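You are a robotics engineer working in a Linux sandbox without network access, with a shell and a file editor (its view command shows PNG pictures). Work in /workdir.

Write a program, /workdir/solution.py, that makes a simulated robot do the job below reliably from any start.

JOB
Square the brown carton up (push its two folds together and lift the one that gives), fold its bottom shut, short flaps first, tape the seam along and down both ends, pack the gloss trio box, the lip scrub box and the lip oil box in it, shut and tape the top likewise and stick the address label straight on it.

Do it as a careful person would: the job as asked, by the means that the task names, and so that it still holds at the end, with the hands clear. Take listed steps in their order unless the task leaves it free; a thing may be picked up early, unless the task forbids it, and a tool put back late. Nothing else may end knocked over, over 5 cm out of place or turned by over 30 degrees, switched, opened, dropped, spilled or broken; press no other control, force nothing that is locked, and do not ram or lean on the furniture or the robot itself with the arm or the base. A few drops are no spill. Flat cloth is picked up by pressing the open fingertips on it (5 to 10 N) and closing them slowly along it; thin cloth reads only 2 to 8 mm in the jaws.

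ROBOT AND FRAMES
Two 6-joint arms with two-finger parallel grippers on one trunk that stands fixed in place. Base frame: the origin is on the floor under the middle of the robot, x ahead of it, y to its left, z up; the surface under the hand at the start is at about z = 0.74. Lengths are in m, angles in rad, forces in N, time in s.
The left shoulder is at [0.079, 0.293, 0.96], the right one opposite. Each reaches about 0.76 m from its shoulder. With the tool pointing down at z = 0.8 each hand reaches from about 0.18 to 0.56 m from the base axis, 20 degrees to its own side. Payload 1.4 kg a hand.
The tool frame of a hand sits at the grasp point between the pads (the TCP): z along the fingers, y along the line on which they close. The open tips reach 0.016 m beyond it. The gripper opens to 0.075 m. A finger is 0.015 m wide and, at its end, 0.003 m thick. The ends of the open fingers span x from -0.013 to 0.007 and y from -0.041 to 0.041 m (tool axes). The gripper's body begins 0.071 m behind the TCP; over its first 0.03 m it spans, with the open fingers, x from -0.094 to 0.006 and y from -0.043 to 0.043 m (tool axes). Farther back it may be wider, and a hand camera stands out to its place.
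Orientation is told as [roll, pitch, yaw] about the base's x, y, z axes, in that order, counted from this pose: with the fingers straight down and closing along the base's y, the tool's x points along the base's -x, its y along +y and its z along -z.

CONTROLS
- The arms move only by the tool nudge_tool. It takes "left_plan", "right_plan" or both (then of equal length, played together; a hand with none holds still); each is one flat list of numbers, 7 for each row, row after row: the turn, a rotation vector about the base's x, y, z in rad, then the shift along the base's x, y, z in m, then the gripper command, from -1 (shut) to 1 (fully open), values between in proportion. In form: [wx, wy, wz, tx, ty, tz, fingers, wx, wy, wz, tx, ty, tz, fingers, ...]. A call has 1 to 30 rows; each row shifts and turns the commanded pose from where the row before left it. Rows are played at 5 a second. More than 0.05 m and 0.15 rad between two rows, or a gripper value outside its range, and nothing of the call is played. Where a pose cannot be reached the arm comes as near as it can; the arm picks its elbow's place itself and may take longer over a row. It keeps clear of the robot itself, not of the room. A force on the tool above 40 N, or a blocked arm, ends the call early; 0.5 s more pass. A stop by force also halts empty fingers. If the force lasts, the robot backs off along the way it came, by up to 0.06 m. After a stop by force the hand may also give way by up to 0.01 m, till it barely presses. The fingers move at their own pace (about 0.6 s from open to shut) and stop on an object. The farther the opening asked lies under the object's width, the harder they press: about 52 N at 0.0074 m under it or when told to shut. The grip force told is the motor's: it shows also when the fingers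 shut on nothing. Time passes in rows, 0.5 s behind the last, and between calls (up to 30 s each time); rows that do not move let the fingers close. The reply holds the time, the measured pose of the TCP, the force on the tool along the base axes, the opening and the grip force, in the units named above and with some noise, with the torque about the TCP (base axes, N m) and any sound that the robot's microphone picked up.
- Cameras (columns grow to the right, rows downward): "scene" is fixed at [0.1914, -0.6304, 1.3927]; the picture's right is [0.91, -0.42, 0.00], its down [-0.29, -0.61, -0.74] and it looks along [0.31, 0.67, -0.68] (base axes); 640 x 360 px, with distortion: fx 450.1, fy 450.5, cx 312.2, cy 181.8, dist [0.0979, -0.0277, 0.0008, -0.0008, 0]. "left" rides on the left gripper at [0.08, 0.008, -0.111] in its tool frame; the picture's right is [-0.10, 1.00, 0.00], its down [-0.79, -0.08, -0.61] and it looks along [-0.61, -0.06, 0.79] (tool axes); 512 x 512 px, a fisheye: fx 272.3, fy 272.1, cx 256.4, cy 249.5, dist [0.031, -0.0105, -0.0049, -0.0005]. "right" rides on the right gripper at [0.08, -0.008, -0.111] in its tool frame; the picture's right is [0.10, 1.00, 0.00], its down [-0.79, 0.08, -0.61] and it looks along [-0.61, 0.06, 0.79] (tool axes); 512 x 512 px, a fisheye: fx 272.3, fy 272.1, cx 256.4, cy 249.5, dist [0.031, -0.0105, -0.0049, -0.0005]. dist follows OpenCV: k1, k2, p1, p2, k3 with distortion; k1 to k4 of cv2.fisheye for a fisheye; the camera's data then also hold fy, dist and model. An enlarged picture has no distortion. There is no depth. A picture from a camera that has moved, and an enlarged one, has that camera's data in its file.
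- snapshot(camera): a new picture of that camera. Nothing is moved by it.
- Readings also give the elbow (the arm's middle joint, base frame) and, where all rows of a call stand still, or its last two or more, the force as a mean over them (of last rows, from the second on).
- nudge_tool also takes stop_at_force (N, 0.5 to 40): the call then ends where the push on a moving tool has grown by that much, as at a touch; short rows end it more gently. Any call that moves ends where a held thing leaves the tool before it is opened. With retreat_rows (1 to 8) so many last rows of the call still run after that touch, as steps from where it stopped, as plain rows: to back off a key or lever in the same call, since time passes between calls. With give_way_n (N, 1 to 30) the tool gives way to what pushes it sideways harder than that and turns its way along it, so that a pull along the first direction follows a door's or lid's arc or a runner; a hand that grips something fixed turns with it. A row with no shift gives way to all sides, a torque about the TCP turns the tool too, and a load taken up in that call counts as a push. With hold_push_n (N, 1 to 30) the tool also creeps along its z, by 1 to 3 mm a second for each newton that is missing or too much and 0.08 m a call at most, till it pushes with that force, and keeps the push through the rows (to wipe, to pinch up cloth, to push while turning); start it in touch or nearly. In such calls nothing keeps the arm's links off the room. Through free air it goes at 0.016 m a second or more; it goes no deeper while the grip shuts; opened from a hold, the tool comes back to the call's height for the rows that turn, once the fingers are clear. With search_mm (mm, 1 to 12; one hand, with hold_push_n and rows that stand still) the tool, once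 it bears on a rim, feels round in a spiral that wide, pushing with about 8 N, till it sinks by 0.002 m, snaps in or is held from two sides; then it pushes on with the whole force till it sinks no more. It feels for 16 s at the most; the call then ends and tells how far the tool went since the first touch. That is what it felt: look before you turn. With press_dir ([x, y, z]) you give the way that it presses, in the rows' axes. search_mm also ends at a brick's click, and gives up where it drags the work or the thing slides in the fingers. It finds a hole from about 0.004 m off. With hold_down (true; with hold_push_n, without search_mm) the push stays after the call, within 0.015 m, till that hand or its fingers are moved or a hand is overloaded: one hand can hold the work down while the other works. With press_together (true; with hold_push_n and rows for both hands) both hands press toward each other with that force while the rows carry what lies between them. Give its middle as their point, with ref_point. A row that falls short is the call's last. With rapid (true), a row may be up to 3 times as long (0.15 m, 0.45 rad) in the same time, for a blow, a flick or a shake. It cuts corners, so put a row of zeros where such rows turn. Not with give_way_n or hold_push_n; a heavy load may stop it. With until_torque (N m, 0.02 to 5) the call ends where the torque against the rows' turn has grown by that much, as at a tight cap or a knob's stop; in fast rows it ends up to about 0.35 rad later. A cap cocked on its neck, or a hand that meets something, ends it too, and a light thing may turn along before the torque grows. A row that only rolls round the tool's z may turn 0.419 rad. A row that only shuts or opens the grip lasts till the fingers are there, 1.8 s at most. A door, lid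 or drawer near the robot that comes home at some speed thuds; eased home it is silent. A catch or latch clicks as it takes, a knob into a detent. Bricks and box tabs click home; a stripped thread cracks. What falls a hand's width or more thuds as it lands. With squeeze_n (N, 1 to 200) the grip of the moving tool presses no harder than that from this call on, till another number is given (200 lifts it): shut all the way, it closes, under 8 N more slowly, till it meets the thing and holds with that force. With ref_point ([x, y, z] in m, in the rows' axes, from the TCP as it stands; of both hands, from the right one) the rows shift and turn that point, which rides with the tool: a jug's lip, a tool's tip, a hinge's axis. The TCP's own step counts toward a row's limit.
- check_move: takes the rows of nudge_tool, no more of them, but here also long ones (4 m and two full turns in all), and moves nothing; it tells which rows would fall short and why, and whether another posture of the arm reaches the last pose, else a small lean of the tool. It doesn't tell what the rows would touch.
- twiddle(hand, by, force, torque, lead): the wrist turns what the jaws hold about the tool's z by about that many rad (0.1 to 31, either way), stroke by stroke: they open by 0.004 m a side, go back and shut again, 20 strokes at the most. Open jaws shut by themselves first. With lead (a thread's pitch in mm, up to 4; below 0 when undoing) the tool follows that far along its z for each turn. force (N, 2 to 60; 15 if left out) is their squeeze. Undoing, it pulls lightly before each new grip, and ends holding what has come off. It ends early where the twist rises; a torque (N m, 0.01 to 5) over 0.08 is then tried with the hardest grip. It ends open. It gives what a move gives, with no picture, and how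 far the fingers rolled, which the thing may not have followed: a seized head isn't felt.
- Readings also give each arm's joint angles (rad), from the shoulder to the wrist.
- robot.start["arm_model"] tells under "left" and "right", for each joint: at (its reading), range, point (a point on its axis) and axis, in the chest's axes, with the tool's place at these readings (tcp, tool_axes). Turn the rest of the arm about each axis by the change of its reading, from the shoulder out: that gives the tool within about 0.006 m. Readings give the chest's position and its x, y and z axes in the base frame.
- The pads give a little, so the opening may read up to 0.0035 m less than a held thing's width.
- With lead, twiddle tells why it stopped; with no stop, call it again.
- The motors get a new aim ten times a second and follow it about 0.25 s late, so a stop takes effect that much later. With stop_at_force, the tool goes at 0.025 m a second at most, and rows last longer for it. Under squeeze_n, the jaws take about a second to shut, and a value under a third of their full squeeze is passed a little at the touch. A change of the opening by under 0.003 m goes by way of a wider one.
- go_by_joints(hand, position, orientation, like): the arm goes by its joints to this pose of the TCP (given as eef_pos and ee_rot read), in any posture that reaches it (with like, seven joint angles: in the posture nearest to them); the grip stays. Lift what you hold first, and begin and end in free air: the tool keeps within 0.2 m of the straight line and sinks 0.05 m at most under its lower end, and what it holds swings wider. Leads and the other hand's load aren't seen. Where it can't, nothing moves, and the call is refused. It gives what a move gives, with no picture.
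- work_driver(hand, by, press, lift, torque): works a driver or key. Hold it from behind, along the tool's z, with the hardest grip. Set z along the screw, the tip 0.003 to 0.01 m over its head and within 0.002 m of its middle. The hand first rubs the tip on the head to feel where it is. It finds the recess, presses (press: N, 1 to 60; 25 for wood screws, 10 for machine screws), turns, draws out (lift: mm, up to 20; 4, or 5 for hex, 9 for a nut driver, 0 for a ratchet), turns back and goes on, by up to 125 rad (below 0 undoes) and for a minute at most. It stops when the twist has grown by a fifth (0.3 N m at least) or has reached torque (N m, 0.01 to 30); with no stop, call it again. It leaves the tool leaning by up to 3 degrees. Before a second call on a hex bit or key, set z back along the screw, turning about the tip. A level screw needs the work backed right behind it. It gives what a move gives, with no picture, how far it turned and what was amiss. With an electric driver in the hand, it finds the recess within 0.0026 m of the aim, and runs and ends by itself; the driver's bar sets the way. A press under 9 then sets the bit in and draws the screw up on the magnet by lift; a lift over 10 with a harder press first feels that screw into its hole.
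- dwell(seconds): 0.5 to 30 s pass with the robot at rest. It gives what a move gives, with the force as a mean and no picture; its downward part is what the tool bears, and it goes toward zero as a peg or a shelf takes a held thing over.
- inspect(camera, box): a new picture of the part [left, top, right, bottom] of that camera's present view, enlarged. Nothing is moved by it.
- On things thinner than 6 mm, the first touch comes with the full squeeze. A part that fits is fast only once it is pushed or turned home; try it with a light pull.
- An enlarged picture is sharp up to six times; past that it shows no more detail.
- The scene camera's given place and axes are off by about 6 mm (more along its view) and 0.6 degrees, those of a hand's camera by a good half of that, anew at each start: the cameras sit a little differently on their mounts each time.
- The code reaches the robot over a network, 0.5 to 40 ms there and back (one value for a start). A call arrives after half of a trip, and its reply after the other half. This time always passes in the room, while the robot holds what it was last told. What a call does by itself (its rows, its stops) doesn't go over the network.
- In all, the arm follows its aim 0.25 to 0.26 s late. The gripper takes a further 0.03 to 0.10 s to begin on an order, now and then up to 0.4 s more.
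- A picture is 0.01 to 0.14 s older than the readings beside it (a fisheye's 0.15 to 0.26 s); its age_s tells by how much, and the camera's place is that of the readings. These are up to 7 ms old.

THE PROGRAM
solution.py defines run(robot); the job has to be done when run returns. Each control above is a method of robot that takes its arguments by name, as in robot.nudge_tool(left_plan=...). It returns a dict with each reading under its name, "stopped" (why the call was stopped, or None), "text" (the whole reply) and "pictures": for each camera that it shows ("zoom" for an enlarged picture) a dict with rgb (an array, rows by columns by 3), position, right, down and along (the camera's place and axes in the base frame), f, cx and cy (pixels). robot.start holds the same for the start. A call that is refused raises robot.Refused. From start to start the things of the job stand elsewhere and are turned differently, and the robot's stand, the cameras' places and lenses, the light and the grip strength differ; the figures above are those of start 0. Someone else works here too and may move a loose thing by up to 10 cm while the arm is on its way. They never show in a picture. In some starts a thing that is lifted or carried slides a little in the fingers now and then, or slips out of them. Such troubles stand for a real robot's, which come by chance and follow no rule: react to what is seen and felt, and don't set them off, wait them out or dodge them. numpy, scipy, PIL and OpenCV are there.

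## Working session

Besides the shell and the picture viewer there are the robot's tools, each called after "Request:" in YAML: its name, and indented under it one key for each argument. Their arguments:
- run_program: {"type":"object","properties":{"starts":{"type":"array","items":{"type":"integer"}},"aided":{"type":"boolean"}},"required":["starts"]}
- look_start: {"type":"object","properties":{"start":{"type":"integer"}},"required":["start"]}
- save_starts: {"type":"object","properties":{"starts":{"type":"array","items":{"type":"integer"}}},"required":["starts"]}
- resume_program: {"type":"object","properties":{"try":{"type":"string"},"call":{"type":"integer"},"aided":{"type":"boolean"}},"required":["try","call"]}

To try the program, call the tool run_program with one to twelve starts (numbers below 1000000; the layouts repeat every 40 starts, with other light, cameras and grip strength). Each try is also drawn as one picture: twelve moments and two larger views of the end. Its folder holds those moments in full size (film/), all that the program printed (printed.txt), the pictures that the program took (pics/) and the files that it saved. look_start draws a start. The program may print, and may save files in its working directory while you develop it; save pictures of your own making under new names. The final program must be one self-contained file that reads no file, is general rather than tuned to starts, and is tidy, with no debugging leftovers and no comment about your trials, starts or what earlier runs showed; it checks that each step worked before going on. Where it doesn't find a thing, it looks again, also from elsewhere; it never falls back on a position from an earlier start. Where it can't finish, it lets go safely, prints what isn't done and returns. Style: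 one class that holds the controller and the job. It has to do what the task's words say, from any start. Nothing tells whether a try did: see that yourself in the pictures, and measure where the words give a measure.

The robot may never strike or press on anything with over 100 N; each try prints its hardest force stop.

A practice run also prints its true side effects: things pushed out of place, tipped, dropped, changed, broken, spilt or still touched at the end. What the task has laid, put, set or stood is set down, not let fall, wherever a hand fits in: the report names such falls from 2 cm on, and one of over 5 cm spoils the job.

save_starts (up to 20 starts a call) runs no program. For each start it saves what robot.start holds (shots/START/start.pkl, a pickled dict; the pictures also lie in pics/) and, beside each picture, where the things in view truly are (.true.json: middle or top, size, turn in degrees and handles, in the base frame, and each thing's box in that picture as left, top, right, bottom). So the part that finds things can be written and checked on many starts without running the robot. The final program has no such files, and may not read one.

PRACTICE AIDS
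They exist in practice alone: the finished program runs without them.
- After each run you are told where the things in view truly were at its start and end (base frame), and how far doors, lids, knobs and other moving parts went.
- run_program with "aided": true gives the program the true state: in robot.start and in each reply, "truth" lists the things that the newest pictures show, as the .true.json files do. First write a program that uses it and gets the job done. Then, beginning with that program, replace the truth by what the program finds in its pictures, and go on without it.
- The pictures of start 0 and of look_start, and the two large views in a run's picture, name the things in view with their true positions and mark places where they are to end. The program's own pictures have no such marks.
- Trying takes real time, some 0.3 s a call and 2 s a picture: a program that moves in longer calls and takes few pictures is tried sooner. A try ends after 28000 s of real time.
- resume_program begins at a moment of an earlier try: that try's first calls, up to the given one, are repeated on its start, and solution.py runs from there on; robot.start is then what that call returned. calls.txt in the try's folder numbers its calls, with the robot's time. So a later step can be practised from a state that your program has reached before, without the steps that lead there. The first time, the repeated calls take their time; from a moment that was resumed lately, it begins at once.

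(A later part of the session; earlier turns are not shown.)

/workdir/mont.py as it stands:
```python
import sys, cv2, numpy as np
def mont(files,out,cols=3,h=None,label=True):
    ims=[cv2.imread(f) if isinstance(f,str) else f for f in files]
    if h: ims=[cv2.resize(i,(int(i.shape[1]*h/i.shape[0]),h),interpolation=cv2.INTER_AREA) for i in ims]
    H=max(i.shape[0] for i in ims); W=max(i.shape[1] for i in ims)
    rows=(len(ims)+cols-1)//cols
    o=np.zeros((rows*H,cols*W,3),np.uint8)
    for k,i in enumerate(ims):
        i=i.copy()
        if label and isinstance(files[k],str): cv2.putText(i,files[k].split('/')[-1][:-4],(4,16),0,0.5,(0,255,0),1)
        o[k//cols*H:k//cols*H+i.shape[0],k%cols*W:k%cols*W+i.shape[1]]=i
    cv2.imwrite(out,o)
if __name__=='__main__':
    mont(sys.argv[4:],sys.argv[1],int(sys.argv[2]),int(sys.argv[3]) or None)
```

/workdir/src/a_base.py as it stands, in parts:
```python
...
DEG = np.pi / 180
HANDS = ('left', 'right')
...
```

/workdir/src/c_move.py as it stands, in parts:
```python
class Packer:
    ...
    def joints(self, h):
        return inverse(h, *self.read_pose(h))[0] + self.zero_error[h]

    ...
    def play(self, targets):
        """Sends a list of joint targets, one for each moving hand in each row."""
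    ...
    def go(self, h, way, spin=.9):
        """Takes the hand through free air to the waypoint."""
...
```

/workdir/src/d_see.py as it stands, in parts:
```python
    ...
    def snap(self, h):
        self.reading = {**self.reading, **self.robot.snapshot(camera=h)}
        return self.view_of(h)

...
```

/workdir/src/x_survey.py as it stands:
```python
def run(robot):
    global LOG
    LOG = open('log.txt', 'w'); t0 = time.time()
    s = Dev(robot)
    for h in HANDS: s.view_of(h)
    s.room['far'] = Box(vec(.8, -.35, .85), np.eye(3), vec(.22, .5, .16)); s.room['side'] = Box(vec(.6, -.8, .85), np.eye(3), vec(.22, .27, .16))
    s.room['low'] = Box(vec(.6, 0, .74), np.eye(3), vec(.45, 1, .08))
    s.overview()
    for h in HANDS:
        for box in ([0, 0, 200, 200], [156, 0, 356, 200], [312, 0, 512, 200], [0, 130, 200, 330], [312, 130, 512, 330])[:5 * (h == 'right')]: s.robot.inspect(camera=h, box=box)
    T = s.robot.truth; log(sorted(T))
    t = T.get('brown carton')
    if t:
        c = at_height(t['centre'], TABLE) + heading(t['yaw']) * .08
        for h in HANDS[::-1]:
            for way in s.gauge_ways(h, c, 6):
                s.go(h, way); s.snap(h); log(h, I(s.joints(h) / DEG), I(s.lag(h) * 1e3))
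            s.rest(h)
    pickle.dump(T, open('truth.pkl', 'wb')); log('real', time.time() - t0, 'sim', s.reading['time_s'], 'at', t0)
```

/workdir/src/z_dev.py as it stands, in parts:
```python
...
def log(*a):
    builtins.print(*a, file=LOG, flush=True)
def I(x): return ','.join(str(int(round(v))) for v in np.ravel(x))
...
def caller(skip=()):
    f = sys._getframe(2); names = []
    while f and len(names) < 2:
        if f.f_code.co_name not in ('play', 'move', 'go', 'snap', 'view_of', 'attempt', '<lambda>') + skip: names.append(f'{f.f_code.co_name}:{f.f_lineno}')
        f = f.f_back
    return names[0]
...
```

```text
    raise Trouble(f"a move was stopped ({self.reading['stopped'] or 'out of reach'})")
<run_path>.Trouble: a move was stopped (out of reach)

start 9: the program crashed; ended at 36 s after 24 calls; force stops 0; side effects: none; picture: runs/043_start9/film.png
truly, at the start (base frame, m): brown carton middle [0.405, -0.193, 0.742], turned -106.0 degrees; gloss trio box middle [0.393, 0.04, 0.753], turned -165.0 degrees; brown carton inside top [0.362, -0.181, 0.823], turned -106.0 degrees; lip scrub box middle [0.708, 0.058, 0.76], turned -84.0 degrees; lip oil box middle [0.542, 0.107, 0.756], turned -148.0 degrees; address label middle [0.63, -0.117, 0.815], turned -135.0 degrees; brown carton back bottom flap middle [0.273, -0.322, 0.751], turned to 0.0 degrees (shut 90.0, open 0.0); brown carton front bottom flap middle [0.317, -0.168, 0.742], turned to 0.0 degrees (shut 90.0, open 0.0); brown carton left bottom flap middle [0.329, -0.14, 0.748], turned to 0.0 degrees (shut 90.0, open 0.0); brown carton back wall middle [0.361, -0.347, 0.751], turned to 178.0 degrees (shut 90.0, open 0.0); brown carton left wall middle [0.413,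 -0.164, 0.748], turned to 2.0 degrees (shut 90.0, open 0.0); brown carton back top flap middle [0.449, -0.372, 0.751], turned to 0.0 degrees (shut 90.0, open 0.0); brown carton front top flap middle [0.493, -0.218, 0.742], turned to 0.0 degrees (shut 90.0, open 0.0); brown carton left top flap middle [0.497, -0.188, 0.748], turned to 0.0 degrees (shut 90.0, open 0.0); label feeder middle [0.648, -0.136, 0.777], turned -135.0 degrees; carton leaflet middle [0.554, -0.551, 0.873], turned -134.0 degrees
truly, at the end (base frame, m): brown carton middle [0.405, -0.193, 0.742], turned -106.0 degrees; gloss trio box middle [0.393, 0.04, 0.753], turned -165.0 degrees; brown carton inside top [0.362, -0.181, 0.823], turned -106.0 degrees; lip scrub box middle [0.708, 0.058, 0.76], turned -84.0 degrees; lip oil box middle [0.542, 0.107, 0.756], turned -148.0 degrees; address label middle [0.63, -0.117, 0.815], turned -135.0 degrees; brown carton back bottom flap middle [0.273, -0.322, 0.751], turned to 0.0 degrees (shut 90.0, open 0.0); brown carton front bottom flap middle [0.317, -0.168, 0.742], turned to 0.0 degrees (shut 90.0, open 0.0); brown carton back wall middle [0.361, -0.347, 0.751], turned to 178.0 degrees (shut 90.0, open 0.0); brown carton left bottom flap middle [0.329, -0.14, 0.748], turned to 0.0 degrees (shut 90.0, open 0.0); brown carton left wall middle [0.413, -0.164, 0.748], turned to 2.0 degrees (shut 90.0, open 0.0); brown carton back top flap middle [0.449, -0.372, 0.751], turned to 0.0 degrees (shut 90.0, open 0.0); brown carton front top flap middle [0.493, -0.218, 0.742], turned to 0.0 degrees (shut 90.0, open 0.0); brown carton left top flap middle [0.497, -0.188, 0.748], turned to 0.0 degrees (shut 90.0, open 0.0); red tape gun middle [0.047, -0.55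, 0.769], turned -29.0 degrees
truly, parts that move: brown carton back bottom flap turns from 90 (shut) to 0 (open) degrees: 0 at the start, 0 to 0 on the way, 0 at the end; brown carton front bottom flap turns from 90 (shut) to 0 (open) degrees: 0 at the start, 0 to 0 on the way, 0 at the end; brown carton left bottom flap turns from 90 (shut) to 0 (open) degrees: 0 at the start, 0 to 0 on the way, 0 at the end; brown carton back wall turns from 90 (shut) to 0 (open) degrees: 178 at the start, 178 to 178 on the way, 178 at the end; brown carton left wall turns from 90 (shut) to 0 (open) degrees: 2 at the start, 2 to 2 on the way, 2 at the end; brown carton back top flap turns from 90 (shut) to 0 (open) degrees: 0 at the start, 0 to 0 on the way, 0 at the end; brown carton front top flap turns from 90 (shut) to 0 (open) degrees: 0 at the start, 0 to 0 on the way, 0 at the end; brown carton left top flap turns from 90 (shut) to 0 (open) degrees: 0 at the start, 0 to 0 on the way, 0 at the end
Traceback (most recent call last):
  File "solution.py", line 572, in run
    s.go(h, way); s.snap(h); log(h, I(s.joints(h) / DEG), I(s.lag(h) * 1e3))
    ~~~~^^^^^^^^
  File "solution.py", line 460, in go
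    self.play(targets + targets[-1:])
    ~~~~~~~~~^^^^^^^^^^^^^^^^^^^^^^^^
  File "solution.py", line 349, in play
    raise Trouble(f"a move was stopped ({self.reading['stopped'] or 'out of reach'})")
<run_path>.Trouble: a move was stopped (out of reach)

start 13: the program crashed; ended at 39 s after 24 calls; force stops 0; side effects: none; picture: runs/043_start13/film.png
truly, at the start (base frame, m): brown carton middle [0.342, -0.084, 0.742], turned -121.0 degrees; gloss trio box middle [0.215, 0.161, 0.753], turned 165.0 degrees; brown carton inside top [0.303, -0.061, 0.823], turned -121.0 degrees; lip scrub box middle [0.456, 0.367, 0.76], turned -174.0 degrees; lip oil box middle [0.311, 0.344, 0.756], turned 140.0 degrees; address label middle [0.489, 0.168, 0.815], turned -117.0 degrees; brown carton left bottom flap middle [0.282, -0.013, 0.748], turned to 0.0 degrees (shut 90.0, open 0.0); brown carton front bottom flap middle [0.263, -0.037, 0.742], turned to 0.0 degrees (shut 90.0, open 0.0); brown carton left wall middle [0.357, -0.058, 0.748], turned to 2.0 degrees (shut 90.0, open 0.0); label feeder middle [0.513, 0.156, 0.777], turned -117.0 degrees; brown carton back bottom flap middle [0.181, -0.174, 0.751], turned to 0.0 degrees (shut 90.0, open 0.0); brown carton left top flap middle [0.432, -0.103, 0.748], turned to 0.0 degrees (shut 90.0, open 0.0); brown carton front top flap middle [0.42, -0.131, 0.742], turned to 0.0 degrees (shut 90.0, open 0.0); brown carton back wall middle [0.26, -0.221, 0.751], turned to 178.0 degrees (shut 90.0, open 0.0); brown carton back top flap middle [0.338, -0.268, 0.751], turned to 0.0 degrees (shut 90.0, open 0.0); brown carton right top flap middle [0.319, -0.292, 0.745], turned to -0.0 degrees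 (shut 90.0, open 0.0)
truly, at the end (base frame, m): brown carton middle [0.342, -0.084, 0.742], turned -121.0 degrees; gloss trio box middle [0.215, 0.161, 0.753], turned 165.0 degrees; brown carton inside top [0.303, -0.061, 0.823], turned -121.0 degrees; lip scrub box middle [0.456, 0.367, 0.76], turned -174.0 degrees; lip oil box middle [0.311, 0.344, 0.756], turned 140.0 degrees; address label middle [0.489, 0.168, 0.815], turned -117.0 degrees; red tape gun middle [0.335, -0.475, 0.769], turned -4.0 degrees; brown carton right top flap middle [0.319, -0.292, 0.745], turned to -0.0 degrees (shut 90.0, open 0.0); brown carton back wall middle [0.26, -0.221, 0.751], turned to 178.0 degrees (shut 90.0, open 0.0); brown carton back bottom flap middle [0.181, -0.174, 0.751], turned to 0.0 degrees (shut 90.0, open 0.0); brown carton back top flap middle [0.338, -0.268, 0.751], turned to 0.0 degrees (shut 90.0, open 0.0); label feeder middle [0.513, 0.156, 0.777], turned -117.0 degrees; brown carton left bottom flap middle [0.282, -0.013, 0.748], turned to 0.0 degrees (shut 90.0, open 0.0)
truly, parts that move: brown carton left bottom flap turns from 90 (shut) to 0 (open) degrees: 0 at the start, 0 to 0 on the way, 0 at the end; brown carton front bottom flap turns from 90 (shut) to 0 (open) degrees: 0 at the start, 0 to 0 on the way, 0 at the end; brown carton left wall turns from 90 (shut) to 0 (open) degrees: 2 at the start, 2 to 2 on the way, 2 at the end; brown carton back bottom flap turns from 90 (shut) to 0 (open) degrees: 0 at the start, 0 to 0 on the way, 0 at the end; brown carton left top flap turns from 90 (shut) to 0 (open) degrees: 0 at the start, 0 to 0 on the way, 0 at the end; brown carton front top flap turns from 90 (shut) to 0 (open) degrees: 0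 at the start, 0 to 0 on the way, 0 at the end; brown carton back wall turns from 90 (shut) to 0 (open) degrees: 178 at the start, 178 to 178 on the way, 178 at the end; brown carton back top flap turns from 90 (shut) to 0 (open) degrees: 0 at the start, 0 to 0 on the way, 0 at the end
Traceback (most recent call last):
  File "solution.py", line 572, in run
    s.go(h, way); s.snap(h); log(h, I(s.joints(h) / DEG), I(s.lag(h) * 1e3))
    ~~~~^^^^^^^^
  File "solution.py", line 460, in go
    self.play(targets + targets[-1:])
    ~~~~~~~~~^^^^^^^^^^^^^^^^^^^^^^^^
  File "solution.py", line 349, in play
    raise Trouble(f"a move was stopped ({self.reading['stopped'] or 'out of reach'})")
<run_path>.Trouble: a move was stopped (out of reach)

start 15: the program crashed; ended at 46 s after 24 calls; force stops 0; side effects: none; picture: runs/043_start15/film.png
truly, at the start (base frame, m): brown carton middle [0.325, -0.1, 0.742], turned -110.0 degrees; gloss trio box middle [0.364, 0.097, 0.753], turned 31.0 degrees; brown carton inside top [0.283, -0.085, 0.823], turned -110.0 degrees; lip scrub box middle [0.436, 0.309, 0.76], turned -126.0 degrees; lip oil box middle [0.268, 0.234, 0.756], turned -141.0 degrees; address label middle [0.484, 0.148, 0.815], turned -96.0 degrees; brown carton left bottom flap middle [0.253, -0.042, 0.748], turned to 0.0 degrees (shut 90.0, open 0.0); label feeder middle [0.51, 0.145, 0.777], turned -96.0 degrees; brown carton front bottom flap middle [0.239, -0.069, 0.742], turned to 0.0 degrees (shut 90.0, open 0.0); brown carton left wall middle [0.335, -0.071, 0.748], turned to 2.0 degrees (shut 90.0, open 0.0); brown carton left top flap middle [0.417, -0.101, 0.748], turned to 0.0 degrees (shut 90.0, open 0.0); brown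 carton front top flap middle [0.411, -0.131, 0.742], turned to 0.0 degrees (shut 90.0, open 0.0); brown carton back bottom flap middle [0.185, -0.22, 0.751], turned to 0.0 degrees (shut 90.0, open 0.0); brown carton back wall middle [0.271, -0.25, 0.751], turned to 178.0 degrees (shut 90.0, open 0.0); brown carton right wall middle [0.261, -0.279, 0.745], turned to 2.0 degrees (shut 90.0, open 0.0); brown carton back top flap middle [0.357, -0.281, 0.751], turned to 0.0 degrees (shut 90.0, open 0.0)
truly, at the end (base frame, m): brown carton middle [0.325, -0.1, 0.742], turned -110.0 degrees; gloss trio box middle [0.364, 0.097, 0.753], turned 31.0 degrees; brown carton inside top [0.283, -0.085, 0.823], turned -110.0 degrees; lip scrub box middle [0.436, 0.309, 0.76], turned -126.0 degrees; lip oil box middle [0.268, 0.234, 0.756], turned -141.0 degrees; address label middle [0.484, 0.148, 0.815], turned -96.0 degrees; brown carton back bottom flap middle [0.185, -0.22, 0.751], turned to 0.0 degrees (shut 90.0, open 0.0); brown carton right wall middle [0.261, -0.279, 0.745], turned to 2.0 degrees (shut 90.0, open 0.0); brown carton back wall middle [0.271, -0.25, 0.751], turned to 178.0 degrees (shut 90.0, open 0.0); brown carton right top flap middle [0.343, -0.308, 0.745], turned to -0.0 degrees (shut 90.0, open 0.0); brown carton back top flap middle [0.357, -0.281, 0.751], turned to 0.0 degrees (shut 90.0, open 0.0); red tape gun middle [0.352, -0.491, 0.769], turned 4.0 degrees; brown carton front bottom flap middle [0.239, -0.069, 0.742], turned to 0.0 degrees (shut 90.0, open 0.0); brown carton left bottom flap middle [0.253, -0.042, 0.748], turned to 0.0 degrees (shut 90.0, open 0.0); brown carton left wall middle [0.335, -0.071, 0.748], turned to 2.0 degrees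 (shut 90.0, open 0.0); label feeder middle [0.51, 0.145, 0.777], turned -96.0 degrees
truly, parts that move: brown carton left bottom flap turns from 90 (shut) to 0 (open) degrees: 0 at the start, 0 to 0 on the way, 0 at the end; brown carton front bottom flap turns from 90 (shut) to 0 (open) degrees: 0 at the start, 0 to 0 on the way, 0 at the end; brown carton left wall turns from 90 (shut) to 0 (open) degrees: 2 at the start, 2 to 2 on the way, 2 at the end; brown carton left top flap turns from 90 (shut) to 0 (open) degrees: 0 at the start, 0 to 0 on the way, 0 at the end; brown carton front top flap turns from 90 (shut) to 0 (open) degrees: 0 at the start, 0 to 0 on the way, 0 at the end; brown carton back bottom flap turns from 90 (shut) to 0 (open) degrees: 0 at the start, 0 to 0 on the way, 0 at the end; brown carton back wall turns from 90 (shut) to 0 (open) degrees: 178 at the start, 178 to 178 on the way, 178 at the end; brown carton right wall turns from 90 (shut) to 0 (open) degrees: 2 at the start, 2 to 2 on the way, 2 at the end
Traceback (most recent call last):
  File "solution.py", line 572, in run
    s.go(h, way); s.snap(h); log(h, I(s.joints(h) / DEG), I(s.lag(h) * 1e3))
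    ~~~~^^^^^^^^
  File "solution.py", line 460, in go
    self.play(targets + targets[-1:])
    ~~~~~~~~~^^^^^^^^^^^^^^^^^^^^^^^^
  File "solution.py", line 349, in play
    raise Trouble(f"a move was stopped ({self.reading['stopped'] or 'out of reach'})")
<run_path>.Trouble: a move was stopped (out of reach)

start 16: the program ran to its end; ended at 84 s after 49 calls; force stops 0; side effects: none; picture: runs/043_start16/film.png
truly, at the start (base frame, m): gloss trio box middle [0.435, 0.261, 0.753], turned 22.0 degrees; brown carton inside top [0.507, -0.119, 0.823], turned -114.0 degrees; lip scrub box middle [0.511, 0.168, 0.76], turned -63.0 degrees; lip oil box middle [0.696, 0.362, 0.756], turned -158.0 degrees; address label middle [0.691, 0.124, 0.815], turned -106.0 degrees; brown carton back bottom flap middle [0.399, -0.246, 0.751], turned to 0.0 degrees (shut 90.0, open 0.0); brown carton front bottom flap middle [0.464, -0.1, 0.742], turned to 0.0 degrees (shut 90.0, open 0.0); brown carton left bottom flap middle [0.48, -0.074, 0.748], turned to 0.0 degrees (shut 90.0, open 0.0); brown carton right bottom flap middle [0.39, -0.275, 0.745], turned to -0.0 degrees (shut 90.0, open 0.0); brown carton back wall middle [0.482, -0.284, 0.751], turned to 178.0 degrees (shut 90.0, open 0.0); brown carton left wall middle [0.56, -0.11, 0.748], turned to 2.0 degrees (shut 90.0, open 0.0); brown carton right wall middle [0.47, -0.311, 0.745], turned to 2.0 degrees (shut 90.0, open 0.0); label feeder middle [0.716, 0.116, 0.777], turned -106.0 degrees
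truly, at the end (base frame, m): brown carton middle [0.547, -0.138, 0.742], turned -114.0 degrees; gloss trio box middle [0.435, 0.261, 0.753], turned 22.0 degrees; brown carton inside top [0.507, -0.119, 0.823], turned -114.0 degrees; lip scrub box middle [0.511, 0.168, 0.76], turned -63.0 degrees; lip oil box middle [0.696, 0.362, 0.756], turned -158.0 degrees; address label middle [0.691, 0.124, 0.815], turned -106.0 degrees; brown carton right bottom flap middle [0.39, -0.275, 0.745], turned to -0.0 degrees (shut 90.0, open 0.0); brown carton back bottom flap middle [0.399, -0.246, 0.751], turned to 0.0 degrees (shut 90.0, open 0.0); brown carton right wall middle [0.47, -0.311, 0.745], turned to 2.0 degrees (shut 90.0, open 0.0); brown carton back wall middle [0.482, -0.284, 0.751], turned to 178.0 degrees (shut 90.0, open 0.0); brown carton right top flap middle [0.55, -0.347, 0.745], turned to -0.0 degrees (shut 90.0, open 0.0); brown carton back top flap middle [0.566, -0.321, 0.751], turned to 0.0 degrees (shut 90.0, open 0.0); brown carton front bottom flap middle [0.464, -0.1, 0.742], turned to 0.0 degrees (shut 90.0, open 0.0); brown carton left bottom flap middle [0.48, -0.074, 0.748], turned to 0.0 degrees (shut 90.0, open 0.0); red tape gun middle [0.519, -0.568, 0.769], turned 6.0 degrees; brown carton left wall middle [0.56, -0.11, 0.748], turned to 2.0 degrees (shut 90.0, open 0.0)
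truly, parts that move: brown carton back bottom flap turns from 90 (shut) to 0 (open) degrees: 0 at the start, 0 to 0 on the way, 0 at the end; brown carton front bottom flap turns from 90 (shut) to 0 (open) degrees: 0 at the start, 0 to 0 on the way, 0 at the end; brown carton left bottom flap turns from 90 (shut) to 0 (open) degrees: 0 at the start, 0 to 0 on the way, 0 at the end; brown carton right bottom flap turns from 90 (shut) to 0 (open) degrees: -0 at the start, -0 to -0 on the way, -0 at the end; brown carton back wall turns from 90 (shut) to 0 (open) degrees: 178 at the start, 178 to 178 on the way, 178 at the end; brown carton left wall turns from 90 (shut) to 0 (open) degrees: 2 at the start, 2 to 2 on the way, 2 at the end; brown carton right wall turns from 90 (shut) to 0 (open) degrees: 2 at the start, 2 to 2 on the way, 2 at the end; brown carton back top flap turns from 90 (shut) to 0 (open) degrees: 0 at the start, 0 to 0 on the way, 0 at the end

start 21: the program ran to its end; ended at 87 s after 48 calls; force stops 0; side effects: none; picture: runs/043_start21/film.png
truly, at the start (base frame, m): gloss trio box middle [0.665, 0.297, 0.753], turned 100.0 degrees; brown carton inside top [0.488, -0.13, 0.823], turned -126.0 degrees; lip scrub box middle [0.364, -0.062, 0.76], turned 128.0 degrees; lip oil box middle [0.41, 0.12, 0.756], turned -134.0 degrees; address label middle [0.639, 0.104, 0.815], turned -90.0 degrees; brown carton back bottom flap middle [0.356, -0.231, 0.751], turned to 0.0 degrees (shut 90.0, open 0.0); brown carton right bottom flap middle [0.342, -0.258, 0.745], turned to -0.0 degrees (shut 90.0, open 0.0); brown carton back wall middle [0.43, -0.285, 0.751], turned to 178.0 degrees (shut 90.0, open 0.0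); brown carton right wall middle [0.412, -0.31, 0.745], turned to 2.0 degrees (shut 90.0, open 0.0); brown carton front bottom flap middle [0.45, -0.102, 0.742], turned to 0.0 degrees (shut 90.0, open 0.0); brown carton left bottom flap middle [0.471, -0.08, 0.748], turned to 0.0 degrees (shut 90.0, open 0.0); brown carton left wall middle [0.542, -0.132, 0.748], turned to 2.0 degrees (shut 90.0, open 0.0); brown carton back top flap middle [0.504, -0.339, 0.751], turned to 0.0 degrees (shut 90.0, open 0.0); brown carton right top flap middle [0.483, -0.361, 0.745], turned to -0.0 degrees (shut 90.0, open 0.0); brown carton front top flap middle [0.598, -0.21, 0.742], turned to 0.0 degrees (shut 90.0, open 0.0); brown carton left top flap middle [0.613, -0.183, 0.748], turned to 0.0 degrees (shut 90.0, open 0.0)
truly, at the end (base frame, m): gloss trio box middle [0.665, 0.297, 0.753], turned 100.0 degrees; brown carton inside top [0.488, -0.13, 0.823], turned -126.0 degrees; lip scrub box middle [0.364, -0.062, 0.76], turned 128.0 degrees; lip oil box middle [0.41, 0.12, 0.756], turned -134.0 degrees; address label middle [0.639, 0.104, 0.815], turned -90.0 degrees; brown carton right bottom flap middle [0.342, -0.258, 0.745], turned to -0.0 degrees (shut 90.0, open 0.0); brown carton back bottom flap middle [0.356, -0.231, 0.751], turned to 0.0 degrees (shut 90.0, open 0.0); brown carton right wall middle [0.412, -0.31, 0.745], turned to 2.0 degrees (shut 90.0, open 0.0); brown carton back wall middle [0.43, -0.285, 0.751], turned to 178.0 degrees (shut 90.0, open 0.0); brown carton right top flap middle [0.483, -0.361, 0.745], turned to -0.0 degrees (shut 90.0, open 0.0); brown carton back top flap middle [0.504, -0.339, 0.751], turned to 0.0 degrees (shut 90.0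, open 0.0); brown carton front bottom flap middle [0.45, -0.102, 0.742], turned to 0.0 degrees (shut 90.0, open 0.0); brown carton left bottom flap middle [0.471, -0.08, 0.748], turned to 0.0 degrees (shut 90.0, open 0.0); red tape gun middle [0.488, -0.574, 0.769], turned 13.0 degrees; brown carton left wall middle [0.542, -0.132, 0.748], turned to 2.0 degrees (shut 90.0, open 0.0); brown carton front top flap middle [0.598, -0.21, 0.742], turned to 0.0 degrees (shut 90.0, open 0.0)
truly, parts that move: brown carton back bottom flap turns from 90 (shut) to 0 (open) degrees: 0 at the start, 0 to 0 on the way, 0 at the end; brown carton right bottom flap turns from 90 (shut) to 0 (open) degrees: -0 at the start, -0 to -0 on the way, -0 at the end; brown carton back wall turns from 90 (shut) to 0 (open) degrees: 178 at the start, 178 to 178 on the way, 178 at the end; brown carton right wall turns from 90 (shut) to 0 (open) degrees: 2 at the start, 2 to 2 on the way, 2 at the end; brown carton front bottom flap turns from 90 (shut) to 0 (open) degrees: 0 at the start, 0 to 0 on the way, 0 at the end; brown carton left bottom flap turns from 90 (shut) to 0 (open) degrees: 0 at the start, 0 to 0 on the way, 0 at the end; brown carton left wall turns from 90 (shut) to 0 (open) degrees: 2 at the start, 2 to 2 on the way, 2 at the end; brown carton back top flap turns from 90 (shut) to 0 (open) degrees: 0 at the start, 0 to 0 on the way, 0 at the end

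start 27: the program crashed; ended at 49 s after 29 calls; force stops 0; side effects: none; picture: runs/043_start27/film.png
truly, at the start (base frame, m): brown carton middle [0.436, -0.228, 0.742], turned -83.0 degrees; gloss trio box middle [0.429, 0.263, 0.753], turned -59.0 degrees; brown carton inside top [0.391, -0.234, 0.823], turned -83.0 degrees; lip scrub box middle [0.452, 0.108, 0.76], turned 165.0 degrees; lip oil box middle [0.364, -0.014, 0.756], turned 24.0 degrees; address label middle [0.59, 0.098, 0.815], turned -80.0 degrees; brown carton left bottom flap middle [0.345, -0.209, 0.748], turned to 0.0 degrees (shut 90.0, open 0.0); brown carton front bottom flap middle [0.345, -0.239, 0.742], turned to 0.0 degrees (shut 90.0, open 0.0); brown carton left wall middle [0.432, -0.198, 0.748], turned to 2.0 degrees (shut 90.0, open 0.0); brown carton back bottom flap middle [0.364, -0.398, 0.751], turned to 0.0 degrees (shut 90.0, open 0.0); brown carton back wall middle [0.455, -0.387, 0.751], turned to 178.0 degrees (shut 90.0, open 0.0); brown carton left top flap middle [0.519, -0.188, 0.748], turned to 0.0 degrees (shut 90.0, open 0.0); brown carton front top flap middle [0.526, -0.217, 0.742], turned to 0.0 degrees (shut 90.0, open 0.0); brown carton right bottom flap middle [0.372, -0.428, 0.745], turned to -0.0 degrees (shut 90.0, open 0.0); brown carton right wall middle [0.459, -0.417, 0.745], turned to 2.0 degrees (shut 90.0, open 0.0); brown carton back top flap middle [0.546, -0.376, 0.751], turned to 0.0 degrees (shut 90.0, open 0.0)
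truly, at the end (base frame, m): brown carton middle [0.436, -0.228, 0.742], turned -83.0 degrees; gloss trio box middle [0.429, 0.263, 0.753], turned -59.0 degrees; brown carton inside top [0.391, -0.234, 0.823], turned -83.0 degrees; lip scrub box middle [0.452, 0.108, 0.76], turned 165.0 degrees; lip oil box middle [0.364, -0.014, 0.756], turned 24.0 degrees; address label middle [0.59, 0.098, 0.815], turned -80.0 degrees; brown carton back bottom flap middle [0.364, -0.398, 0.751], turned to 0.0 degrees (shut 90.0, open 0.0); brown carton front bottom flap middle [0.345, -0.239, 0.742], turned to 0.0 degrees (shut 90.0, open 0.0); brown carton left bottom flap middle [0.345, -0.209, 0.748], turned to 0.0 degrees (shut 90.0, open 0.0); brown carton right bottom flap middle [0.372, -0.428, 0.745], turned to -0.0 degrees (shut 90.0, open 0.0); brown carton back wall middle [0.455, -0.387, 0.751], turned to 178.0 degrees (shut 90.0, open 0.0); brown carton left wall middle [0.432, -0.198, 0.748], turned to 2.0 degrees (shut 90.0, open 0.0); brown carton right wall middle [0.459, -0.417, 0.745], turned to 2.0 degrees (shut 90.0, open 0.0)
truly, parts that move: brown carton left bottom flap turns from 90 (shut) to 0 (open) degrees: 0 at the start, 0 to 0 on the way, 0 at the end; brown carton front bottom flap turns from 90 (shut) to 0 (open) degrees: 0 at the start, 0 to 0 on the way, 0 at the end; brown carton left wall turns from 90 (shut) to 0 (open) degrees: 2 at the start, 2 to 2 on the way, 2 at the end; brown carton back bottom flap turns from 90 (shut) to 0 (open) degrees: 0 at the start, 0 to 0 on the way, 0 at the end; brown carton back wall turns from 90 (shut) to 0 (open) degrees: 178 at the start, 178 to 178 on the way, 178 at the end; brown carton left top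 flap turns from 90 (shut) to 0 (open) degrees: 0 at the start, 0 to 0 on the way, 0 at the end; brown carton front top flap turns from 90 (shut) to 0 (open) degrees: 0 at the start, 0 to 0 on the way, 0 at the end; brown carton right bottom flap turns from 90 (shut) to 0 (open) degrees: -0 at the start, -0 to -0 on the way, -0 at the end
Traceback (most recent call last):
  File "solution.py", line 572, in run
    s.go(h, way); s.snap(h); log(h, I(s.joints(h) / DEG), I(s.lag(h) * 1e3))
    ~~~~^^^^^^^^
  File "solution.py", line 460, in go
    self.play(targets + targets[-1:])
    ~~~~~~~~~^^^^^^^^^^^^^^^^^^^^^^^^
  File "solution.py", line 349, in play
    raise Trouble(f"a move was stopped ({self.reading['stopped'] or 'out of reach'})")
<run_path>.Trouble: a move was stopped (out of reach)

start 29: the program ran to its end; ended at 78 s after 47 calls; force stops 0; side effects: none; picture: runs/043_start29/film.png
truly, at the start (base frame, m): brown carton middle [0.518, -0.14, 0.742], turned -93.0 degrees; gloss trio box middle [0.344, 0.13, 0.753], turned -101.0 degrees; brown carton inside top [0.474, -0.137, 0.823], turned -93.0 degrees; lip scrub box middle [0.457, 0.387, 0.76], turned 86.0 degrees; lip oil box middle [0.34, 0.336, 0.756], turned 109.0 degrees; address label middle [0.534, 0.217, 0.815], turned -85.0 degrees; brown carton left bottom flap middle [0.432, -0.105, 0.748], turned to 0.0 degrees (shut 90.0, open 0.0); label feeder middle [0.56, 0.219, 0.777], turned -85.0 degrees; brown carton front bottom flap middle [0.427, -0.135, 0.742], turned to 0.0 degrees (shut 90.0, open 0.0); brown carton back bottom flap middle [0.418, -0.294, 0.751], turned to 0.0 degrees (shut 90.0, open 0.0); brown carton left wall middle [0.52, -0.11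, 0.748], turned to 2.0 degrees (shut 90.0, open 0.0); brown carton back wall middle [0.509, -0.299, 0.751], turned to 178.0 degrees (shut 90.0, open 0.0); brown carton left top flap middle [0.607, -0.115, 0.748], turned to 0.0 degrees (shut 90.0, open 0.0); brown carton front top flap middle [0.609, -0.145, 0.742], turned to 0.0 degrees (shut 90.0, open 0.0); brown carton back top flap middle [0.6, -0.305, 0.751], turned to 0.0 degrees (shut 90.0, open 0.0)
truly, at the end (base frame, m): brown carton middle [0.518, -0.14, 0.742], turned -93.0 degrees; gloss trio box middle [0.344, 0.13, 0.753], turned -101.0 degrees; brown carton inside top [0.474, -0.137, 0.823], turned -93.0 degrees; lip scrub box middle [0.457, 0.387, 0.76], turned 86.0 degrees; lip oil box middle [0.34, 0.336, 0.756], turned 109.0 degrees; address label middle [0.534, 0.217, 0.815], turned -85.0 degrees; brown carton back bottom flap middle [0.418, -0.294, 0.751], turned to 0.0 degrees (shut 90.0, open 0.0); brown carton right bottom flap middle [0.42, -0.325, 0.745], turned to -0.0 degrees (shut 90.0, open 0.0); brown carton back wall middle [0.509, -0.299, 0.751], turned to 178.0 degrees (shut 90.0, open 0.0); brown carton front bottom flap middle [0.427, -0.135, 0.742], turned to 0.0 degrees (shut 90.0, open 0.0); label feeder middle [0.56, 0.219, 0.777], turned -85.0 degrees; brown carton left bottom flap middle [0.432, -0.105, 0.748], turned to 0.0 degrees (shut 90.0, open 0.0); red tape gun middle [0.427, -0.565, 0.769], turned -1.0 degrees; brown carton back top flap middle [0.6, -0.305, 0.751], turned to 0.0 degrees (shut 90.0, open 0.0); brown carton left wall middle [0.52, -0.11, 0.748], turned to 2.0 degrees (shut 90.0, open 0.0); brown carton front top flap middle [0.609, -0.145, 0.742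], turned to 0.0 degrees (shut 90.0, open 0.0)
truly, parts that move: brown carton left bottom flap turns from 90 (shut) to 0 (open) degrees: 0 at the start, 0 to 0 on the way, 0 at the end; brown carton front bottom flap turns from 90 (shut) to 0 (open) degrees: 0 at the start, 0 to 0 on the way, 0 at the end; brown carton back bottom flap turns from 90 (shut) to 0 (open) degrees: 0 at the start, 0 to 0 on the way, 0 at the end; brown carton left wall turns from 90 (shut) to 0 (open) degrees: 2 at the start, 2 to 2 on the way, 2 at the end; brown carton back wall turns from 90 (shut) to 0 (open) degrees: 178 at the start, 178 to 178 on the way, 178 at the end; brown carton left top flap turns from 90 (shut) to 0 (open) degrees: 0 at the start, 0 to 0 on the way, 0 at the end; brown carton front top flap turns from 90 (shut) to 0 (open) degrees: 0 at the start, 0 to 0 on the way, 0 at the end; brown carton back top flap turns from 90 (shut) to 0 (open) degrees: 0 at the start, 0 to 0 on the way, 0 at the end

start 33: the program ran to its end; ended at 80 s after 48 calls; force stops 0; side effects: none; picture: runs/043_start33/film.png
truly, at the start (base frame, m): gloss trio box middle [0.424, 0.049, 0.753], turned 123.0 degrees; brown carton inside top [0.492, -0.172, 0.823], turned -69.0 degrees; lip scrub box middle [0.362, 0.174, 0.76], turned -118.0 degrees; lip oil box middle [0.485, 0.178, 0.756], turned -77.0 degrees; address label middle [0.644, 0.182, 0.815], turned -90.0 degrees; brown carton left bottom flap middle [0.441, -0.16, 0.748], turned to 0.0 degrees (shut 90.0, open 0.0); brown carton front bottom flap middle [0.449, -0.189, 0.742], turned to 0.0 degrees (shut 90.0, open 0.0); brown carton left wall middle [0.523, -0.128, 0.748], turned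 to 2.0 degrees (shut 90.0, open 0.0); brown carton back bottom flap middle [0.507, -0.338, 0.751], turned to 0.0 degrees (shut 90.0, open 0.0); brown carton right bottom flap middle [0.522, -0.365, 0.745], turned to -0.0 degrees (shut 90.0, open 0.0); brown carton left top flap middle [0.604, -0.096, 0.748], turned to 0.0 degrees (shut 90.0, open 0.0); brown carton back wall middle [0.592, -0.305, 0.751], turned to 178.0 degrees (shut 90.0, open 0.0); brown carton front top flap middle [0.619, -0.122, 0.742], turned to 0.0 degrees (shut 90.0, open 0.0); brown carton right wall middle [0.603, -0.333, 0.745], turned to 2.0 degrees (shut 90.0, open 0.0); brown carton back top flap middle [0.677, -0.271, 0.751], turned to 0.0 degrees (shut 90.0, open 0.0); label feeder middle [0.67, 0.182, 0.777], turned -90.0 degrees
truly, at the end (base frame, m): brown carton middle [0.534, -0.156, 0.742], turned -69.0 degrees; gloss trio box middle [0.424, 0.049, 0.753], turned 123.0 degrees; brown carton inside top [0.492, -0.172, 0.823], turned -69.0 degrees; lip scrub box middle [0.362, 0.174, 0.76], turned -118.0 degrees; lip oil box middle [0.485, 0.178, 0.756], turned -77.0 degrees; address label middle [0.644, 0.182, 0.815], turned -90.0 degrees; brown carton back bottom flap middle [0.507, -0.338, 0.751], turned to 0.0 degrees (shut 90.0, open 0.0); brown carton front bottom flap middle [0.449, -0.189, 0.742], turned to 0.0 degrees (shut 90.0, open 0.0); brown carton left bottom flap middle [0.441, -0.16, 0.748], turned to 0.0 degrees (shut 90.0, open 0.0); brown carton right bottom flap middle [0.522, -0.365, 0.745], turned to -0.0 degrees (shut 90.0, open 0.0); brown carton back wall middle [0.592, -0.305, 0.751], turned to 178.0 degrees (shut 90.0, open 0.0); brown carton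 left wall middle [0.523, -0.128, 0.748], turned to 2.0 degrees (shut 90.0, open 0.0); brown carton right wall middle [0.603, -0.333, 0.745], turned to 2.0 degrees (shut 90.0, open 0.0); red tape gun middle [0.527, -0.563, 0.769], turned 23.0 degrees
truly, parts that move: brown carton left bottom flap turns from 90 (shut) to 0 (open) degrees: 0 at the start, 0 to 0 on the way, 0 at the end; brown carton front bottom flap turns from 90 (shut) to 0 (open) degrees: 0 at the start, 0 to 0 on the way, 0 at the end; brown carton left wall turns from 90 (shut) to 0 (open) degrees: 2 at the start, 2 to 2 on the way, 2 at the end; brown carton back bottom flap turns from 90 (shut) to 0 (open) degrees: 0 at the start, 0 to 0 on the way, 0 at the end; brown carton right bottom flap turns from 90 (shut) to 0 (open) degrees: -0 at the start, -0 to -0 on the way, -0 at the end; brown carton left top flap turns from 90 (shut) to 0 (open) degrees: 0 at the start, 0 to 0 on the way, 0 at the end; brown carton back wall turns from 90 (shut) to 0 (open) degrees: 178 at the start, 178 to 178 on the way, 178 at the end; brown carton front top flap turns from 90 (shut) to 0 (open) degrees: 0 at the start, 0 to 0 on the way, 0 at the end

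start 39: the program ran to its end; ended at 86 s after 48 calls; force stops 0; side effects: none; picture: runs/043_start39/film.png
truly, at the start (base frame, m): gloss trio box middle [0.338, 0.208, 0.753], turned 30.0 degrees; brown carton inside top [0.435, -0.163, 0.823], turned -99.0 degrees; lip scrub box middle [0.288, -0.046, 0.76], turned -68.0 degrees; lip oil box middle [0.603, 0.21, 0.756], turned -154.0 degrees; address label middle [0.589, 0.088, 0.815], turned -119.0 degrees; brown carton left bottom flap middle [0.397, -0.127, 0.748], turned to 0.0 degrees (shut 90.0, open 0.0); brown carton front bottom flap middle [0.389, -0.156, 0.742], turned to 0.0 degrees (shut 90.0, open 0.0); brown carton back bottom flap middle [0.363, -0.314, 0.751], turned to 0.0 degrees (shut 90.0, open 0.0); brown carton left wall middle [0.484, -0.141, 0.748], turned to 2.0 degrees (shut 90.0, open 0.0); brown carton right bottom flap middle [0.363, -0.344, 0.745], turned to -0.0 degrees (shut 90.0, open 0.0); brown carton back wall middle [0.454, -0.328, 0.751], turned to 178.0 degrees (shut 90.0, open 0.0); label feeder middle [0.612, 0.075, 0.777], turned -119.0 degrees; brown carton right wall middle [0.449, -0.358, 0.745], turned to 2.0 degrees (shut 90.0, open 0.0); brown carton left top flap middle [0.57, -0.154, 0.748], turned to 0.0 degrees (shut 90.0, open 0.0); brown carton front top flap middle [0.569, -0.185, 0.742], turned to 0.0 degrees (shut 90.0, open 0.0); brown carton back top flap middle [0.544, -0.343, 0.751], turned to 0.0 degrees (shut 90.0, open 0.0)
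truly, at the end (base frame, m): brown carton middle [0.479, -0.17, 0.742], turned -99.0 degrees; gloss trio box middle [0.338, 0.208, 0.753], turned 30.0 degrees; brown carton inside top [0.435, -0.163, 0.823], turned -99.0 degrees; lip scrub box middle [0.288, -0.046, 0.76], turned -68.0 degrees; lip oil box middle [0.603, 0.21, 0.756], turned -154.0 degrees; address label middle [0.589, 0.088, 0.815], turned -119.0 degrees; brown carton back bottom flap middle [0.363, -0.314, 0.751], turned to 0.0 degrees (shut 90.0, open 0.0); brown carton right bottom flap middle [0.363, -0.344, 0.745], turned to -0.0 degrees (shut 90.0, open 0.0); brown carton back wall middle [0.454, -0.328, 0.751], turned to 178.0 degrees (shut 90.0, open 0.0); brown carton right wall middle [0.449, -0.358, 0.745], turned to 2.0 degrees (shut 90.0, open 0.0); brown carton front bottom flap middle [0.389, -0.156, 0.742], turned to 0.0 degrees (shut 90.0, open 0.0); brown carton left bottom flap middle [0.397, -0.127, 0.748], turned to 0.0 degrees (shut 90.0, open 0.0); brown carton back top flap middle [0.544, -0.343, 0.751], turned to 0.0 degrees (shut 90.0, open 0.0); brown carton right top flap middle [0.535, -0.372, 0.745], turned to -0.0 degrees (shut 90.0, open 0.0); brown carton left wall middle [0.484, -0.141, 0.748], turned to 2.0 degrees (shut 90.0, open 0.0); red tape gun middle [0.471, -0.563, 0.769], turned -10.0 degrees
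truly, parts that move: brown carton left bottom flap turns from 90 (shut) to 0 (open) degrees: 0 at the start, 0 to 0 on the way, 0 at the end; brown carton front bottom flap turns from 90 (shut) to 0 (open) degrees: 0 at the start, 0 to 0 on the way, 0 at the end; brown carton back bottom flap turns from 90 (shut) to 0 (open) degrees: 0 at the start, 0 to 0 on the way, 0 at the end; brown carton left wall turns from 90 (shut) to 0 (open) degrees: 2 at the start, 2 to 2 on the way, 2 at the end; brown carton right bottom flap turns from 90 (shut) to 0 (open) degrees: -0 at the start, -0 to -0 on the way, -0 at the end; brown carton back wall turns from 90 (shut) to 0 (open) degrees: 178 at the start, 178 to 178 on the way, 178 at the end; brown carton right wall turns from 90 (shut) to 0 (open) degrees: 2 at the start, 2 to 2 on the way, 2 at the end; brown carton left top flap turns from 90 (shut) to 0 (open) degrees: 0 at the start, 0 to 0 on the way, 0 at the end
```

```bash
cd /workdir; tail -qn1 runs/04[3-9]*/log.txt runs/05*/log.txt
```

```text
real 198.8228554725647 sim 81.5 at 1797878304.5462325
right 59,40,92,70,110,-31 1,1,0
right 60,40,94,71,113,-36 0,0,1
real 201.79426503181458 sim 83.8 at 1797878304.0809112
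real 158.36183524131775 sim 86.5 at 1797878429.3104136
right -60,33,105,71,40,-9 2,-1,2
real 147.88023805618286 sim 78.1 at 1797878425.3597958
real 172.1523277759552 sim 81.9 at 1797878375.2412632
real 169.55363488197327 sim 80.0 at 1797878375.886257
real 161.3982629776001 sim 86.3 at 1797878423.4554732
right 55,29,104,75,126,26 2,1,1
right 67,26,113,70,132,-51 1,2,1tail: cannot open 'runs/05*/log.txt' for reading: No such file or directory
```

```bash
cd /workdir; for n in 6 9 13 15 27; do echo $n; tail -3 runs/043_start$n/calls.txt; tail -n +2 runs/043_start$n/log.txt; done; ls runs/043_start9; python3 mont.py v/m.png 3 330 runs/043_start{6,9,13,15,27}/film/$(ls runs/043_start9/film | tail -3 | head -1); ls runs/043_start9/film
```

```text
6
28 45.6 s nudge_tool
29 45.6 s snapshot
30 50.9 s nudge_tool
right 57,34,106,72,125,-22 2,1,2
right 61,28,111,71,126,-15 2,1,1
right -10,38,85,75,83,25 1,0,0
right 55,29,104,75,126,26 2,1,1
9
22 32.6 s nudge_tool
23 32.6 s snapshot
24 35.9 s nudge_tool
right 67,26,113,70,132,-51 1,2,1
13
22 32.2 s nudge_tool
23 32.2 s snapshot
24 39.0 s nudge_tool
right 59,40,92,70,110,-31 1,1,0
15
22 39.2 s nudge_tool
23 39.2 s snapshot
24 45.7 s nudge_tool
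right 60,40,94,71,113,-36 0,0,1
27
27 45.0 s nudge_tool
28 45.0 s snapshot
29 49.1 s nudge_tool
right 28,-61,163,38,114,-93 0,0,-2
right -4,38,70,75,82,-49 2,0,0
right -60,33,105,71,40,-9 2,-1,2
001_l.pkl
001_l.png
002_r.pkl
002_r.png
003_l.pkl
003_l.png
004_l.pkl
004_l.png
005_l.pkl
005_l.png
006_l.pkl
006_l.png
007_r.pkl
007_r.png
008_r.pkl
008_r.png
009_r.pkl
009_r.png
010_r.pkl
010_r.png
011_r.pkl
011_r.png
calls.txt
film
film.png
log.txt
pics
printed.txt
solution.py
00_0s.png
01_0s.png
02_6s.png
03_6s.png
04_13s.png
05_13s.png
06_19s.png
07_19s.png
08_33s.png
09_33s.png
10_36s.png
11_36s.png[ WARN:0@0.015] global loadsave.cpp:275 findDecoder imread_('runs/043_start6/film/09_33s.png'): can't open/read file: check file path/integrity
[ WARN:0@0.027] global loadsave.cpp:275 findDecoder imread_('runs/043_start13/film/09_33s.png'): can't open/read file: check file path/integrity
[ WARN:0@0.027] global loadsave.cpp:275 findDecoder imread_('runs/043_start15/film/09_33s.png'): can't open/read file: check file path/integrity
[ WARN:0@0.027] global loadsave.cpp:275 findDecoder imread_('runs/043_start27/film/09_33s.png'): can't open/read file: check file path/integrity
Traceback (most recent call last):
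  File "/workdir/mont.py", line 14, in <module>
    mont(sys.argv[4:],sys.argv[1],int(sys.argv[2]),int(sys.argv[3]) or None)
    ~~~~^^^^^^^^^^^^^^^^^^^^^^^^^^^^^^^^^^^^^^^^^^^^^^^^^^^^^^^^^^^^^^^^^^^^
  File "/workdir/mont.py", line 4, in mont
    if h: ims=[cv2.resize(i,(int(i.shape[1]*h/i.shape[0]),h),interpolation=cv2.INTER_AREA) for i in ims]
                                 ^^^^^^^
AttributeError: 'NoneType' object has no attribute 'shape'
```

```bash
cd /workdir; python3 - <<'E'
s=open('src/z_dev.py').read()
s+='''    def play(s, targets):
        try: super().play(targets)
        except Trouble:
            log('STOP', caller(), s.reading['text'][:700]); log({h: [I(t[h].q / DEG) for t in targets[::3]] for h in targets[0]}, {h: I(s.joints(h) / DEG) for h in HANDS}); raise
'''
open('src/z_dev.py','w').write(s)
s=open('src/x_survey.py').read()
s=s.replace("s.go(h, way); s.snap(h);","""try: s.go(h, way)
                except Trouble: s.go(h, way)
                s.snap(h);""").replace("[:5 * (h == 'right')]","[:0]")
open('src/x_survey.py','w').write(s)
E
cat src/a_base.py src/b_vision.py src/c_move.py src/d_see.py src/z_dev.py src/x_survey.py > solution.py
```

```text
(no output)
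```

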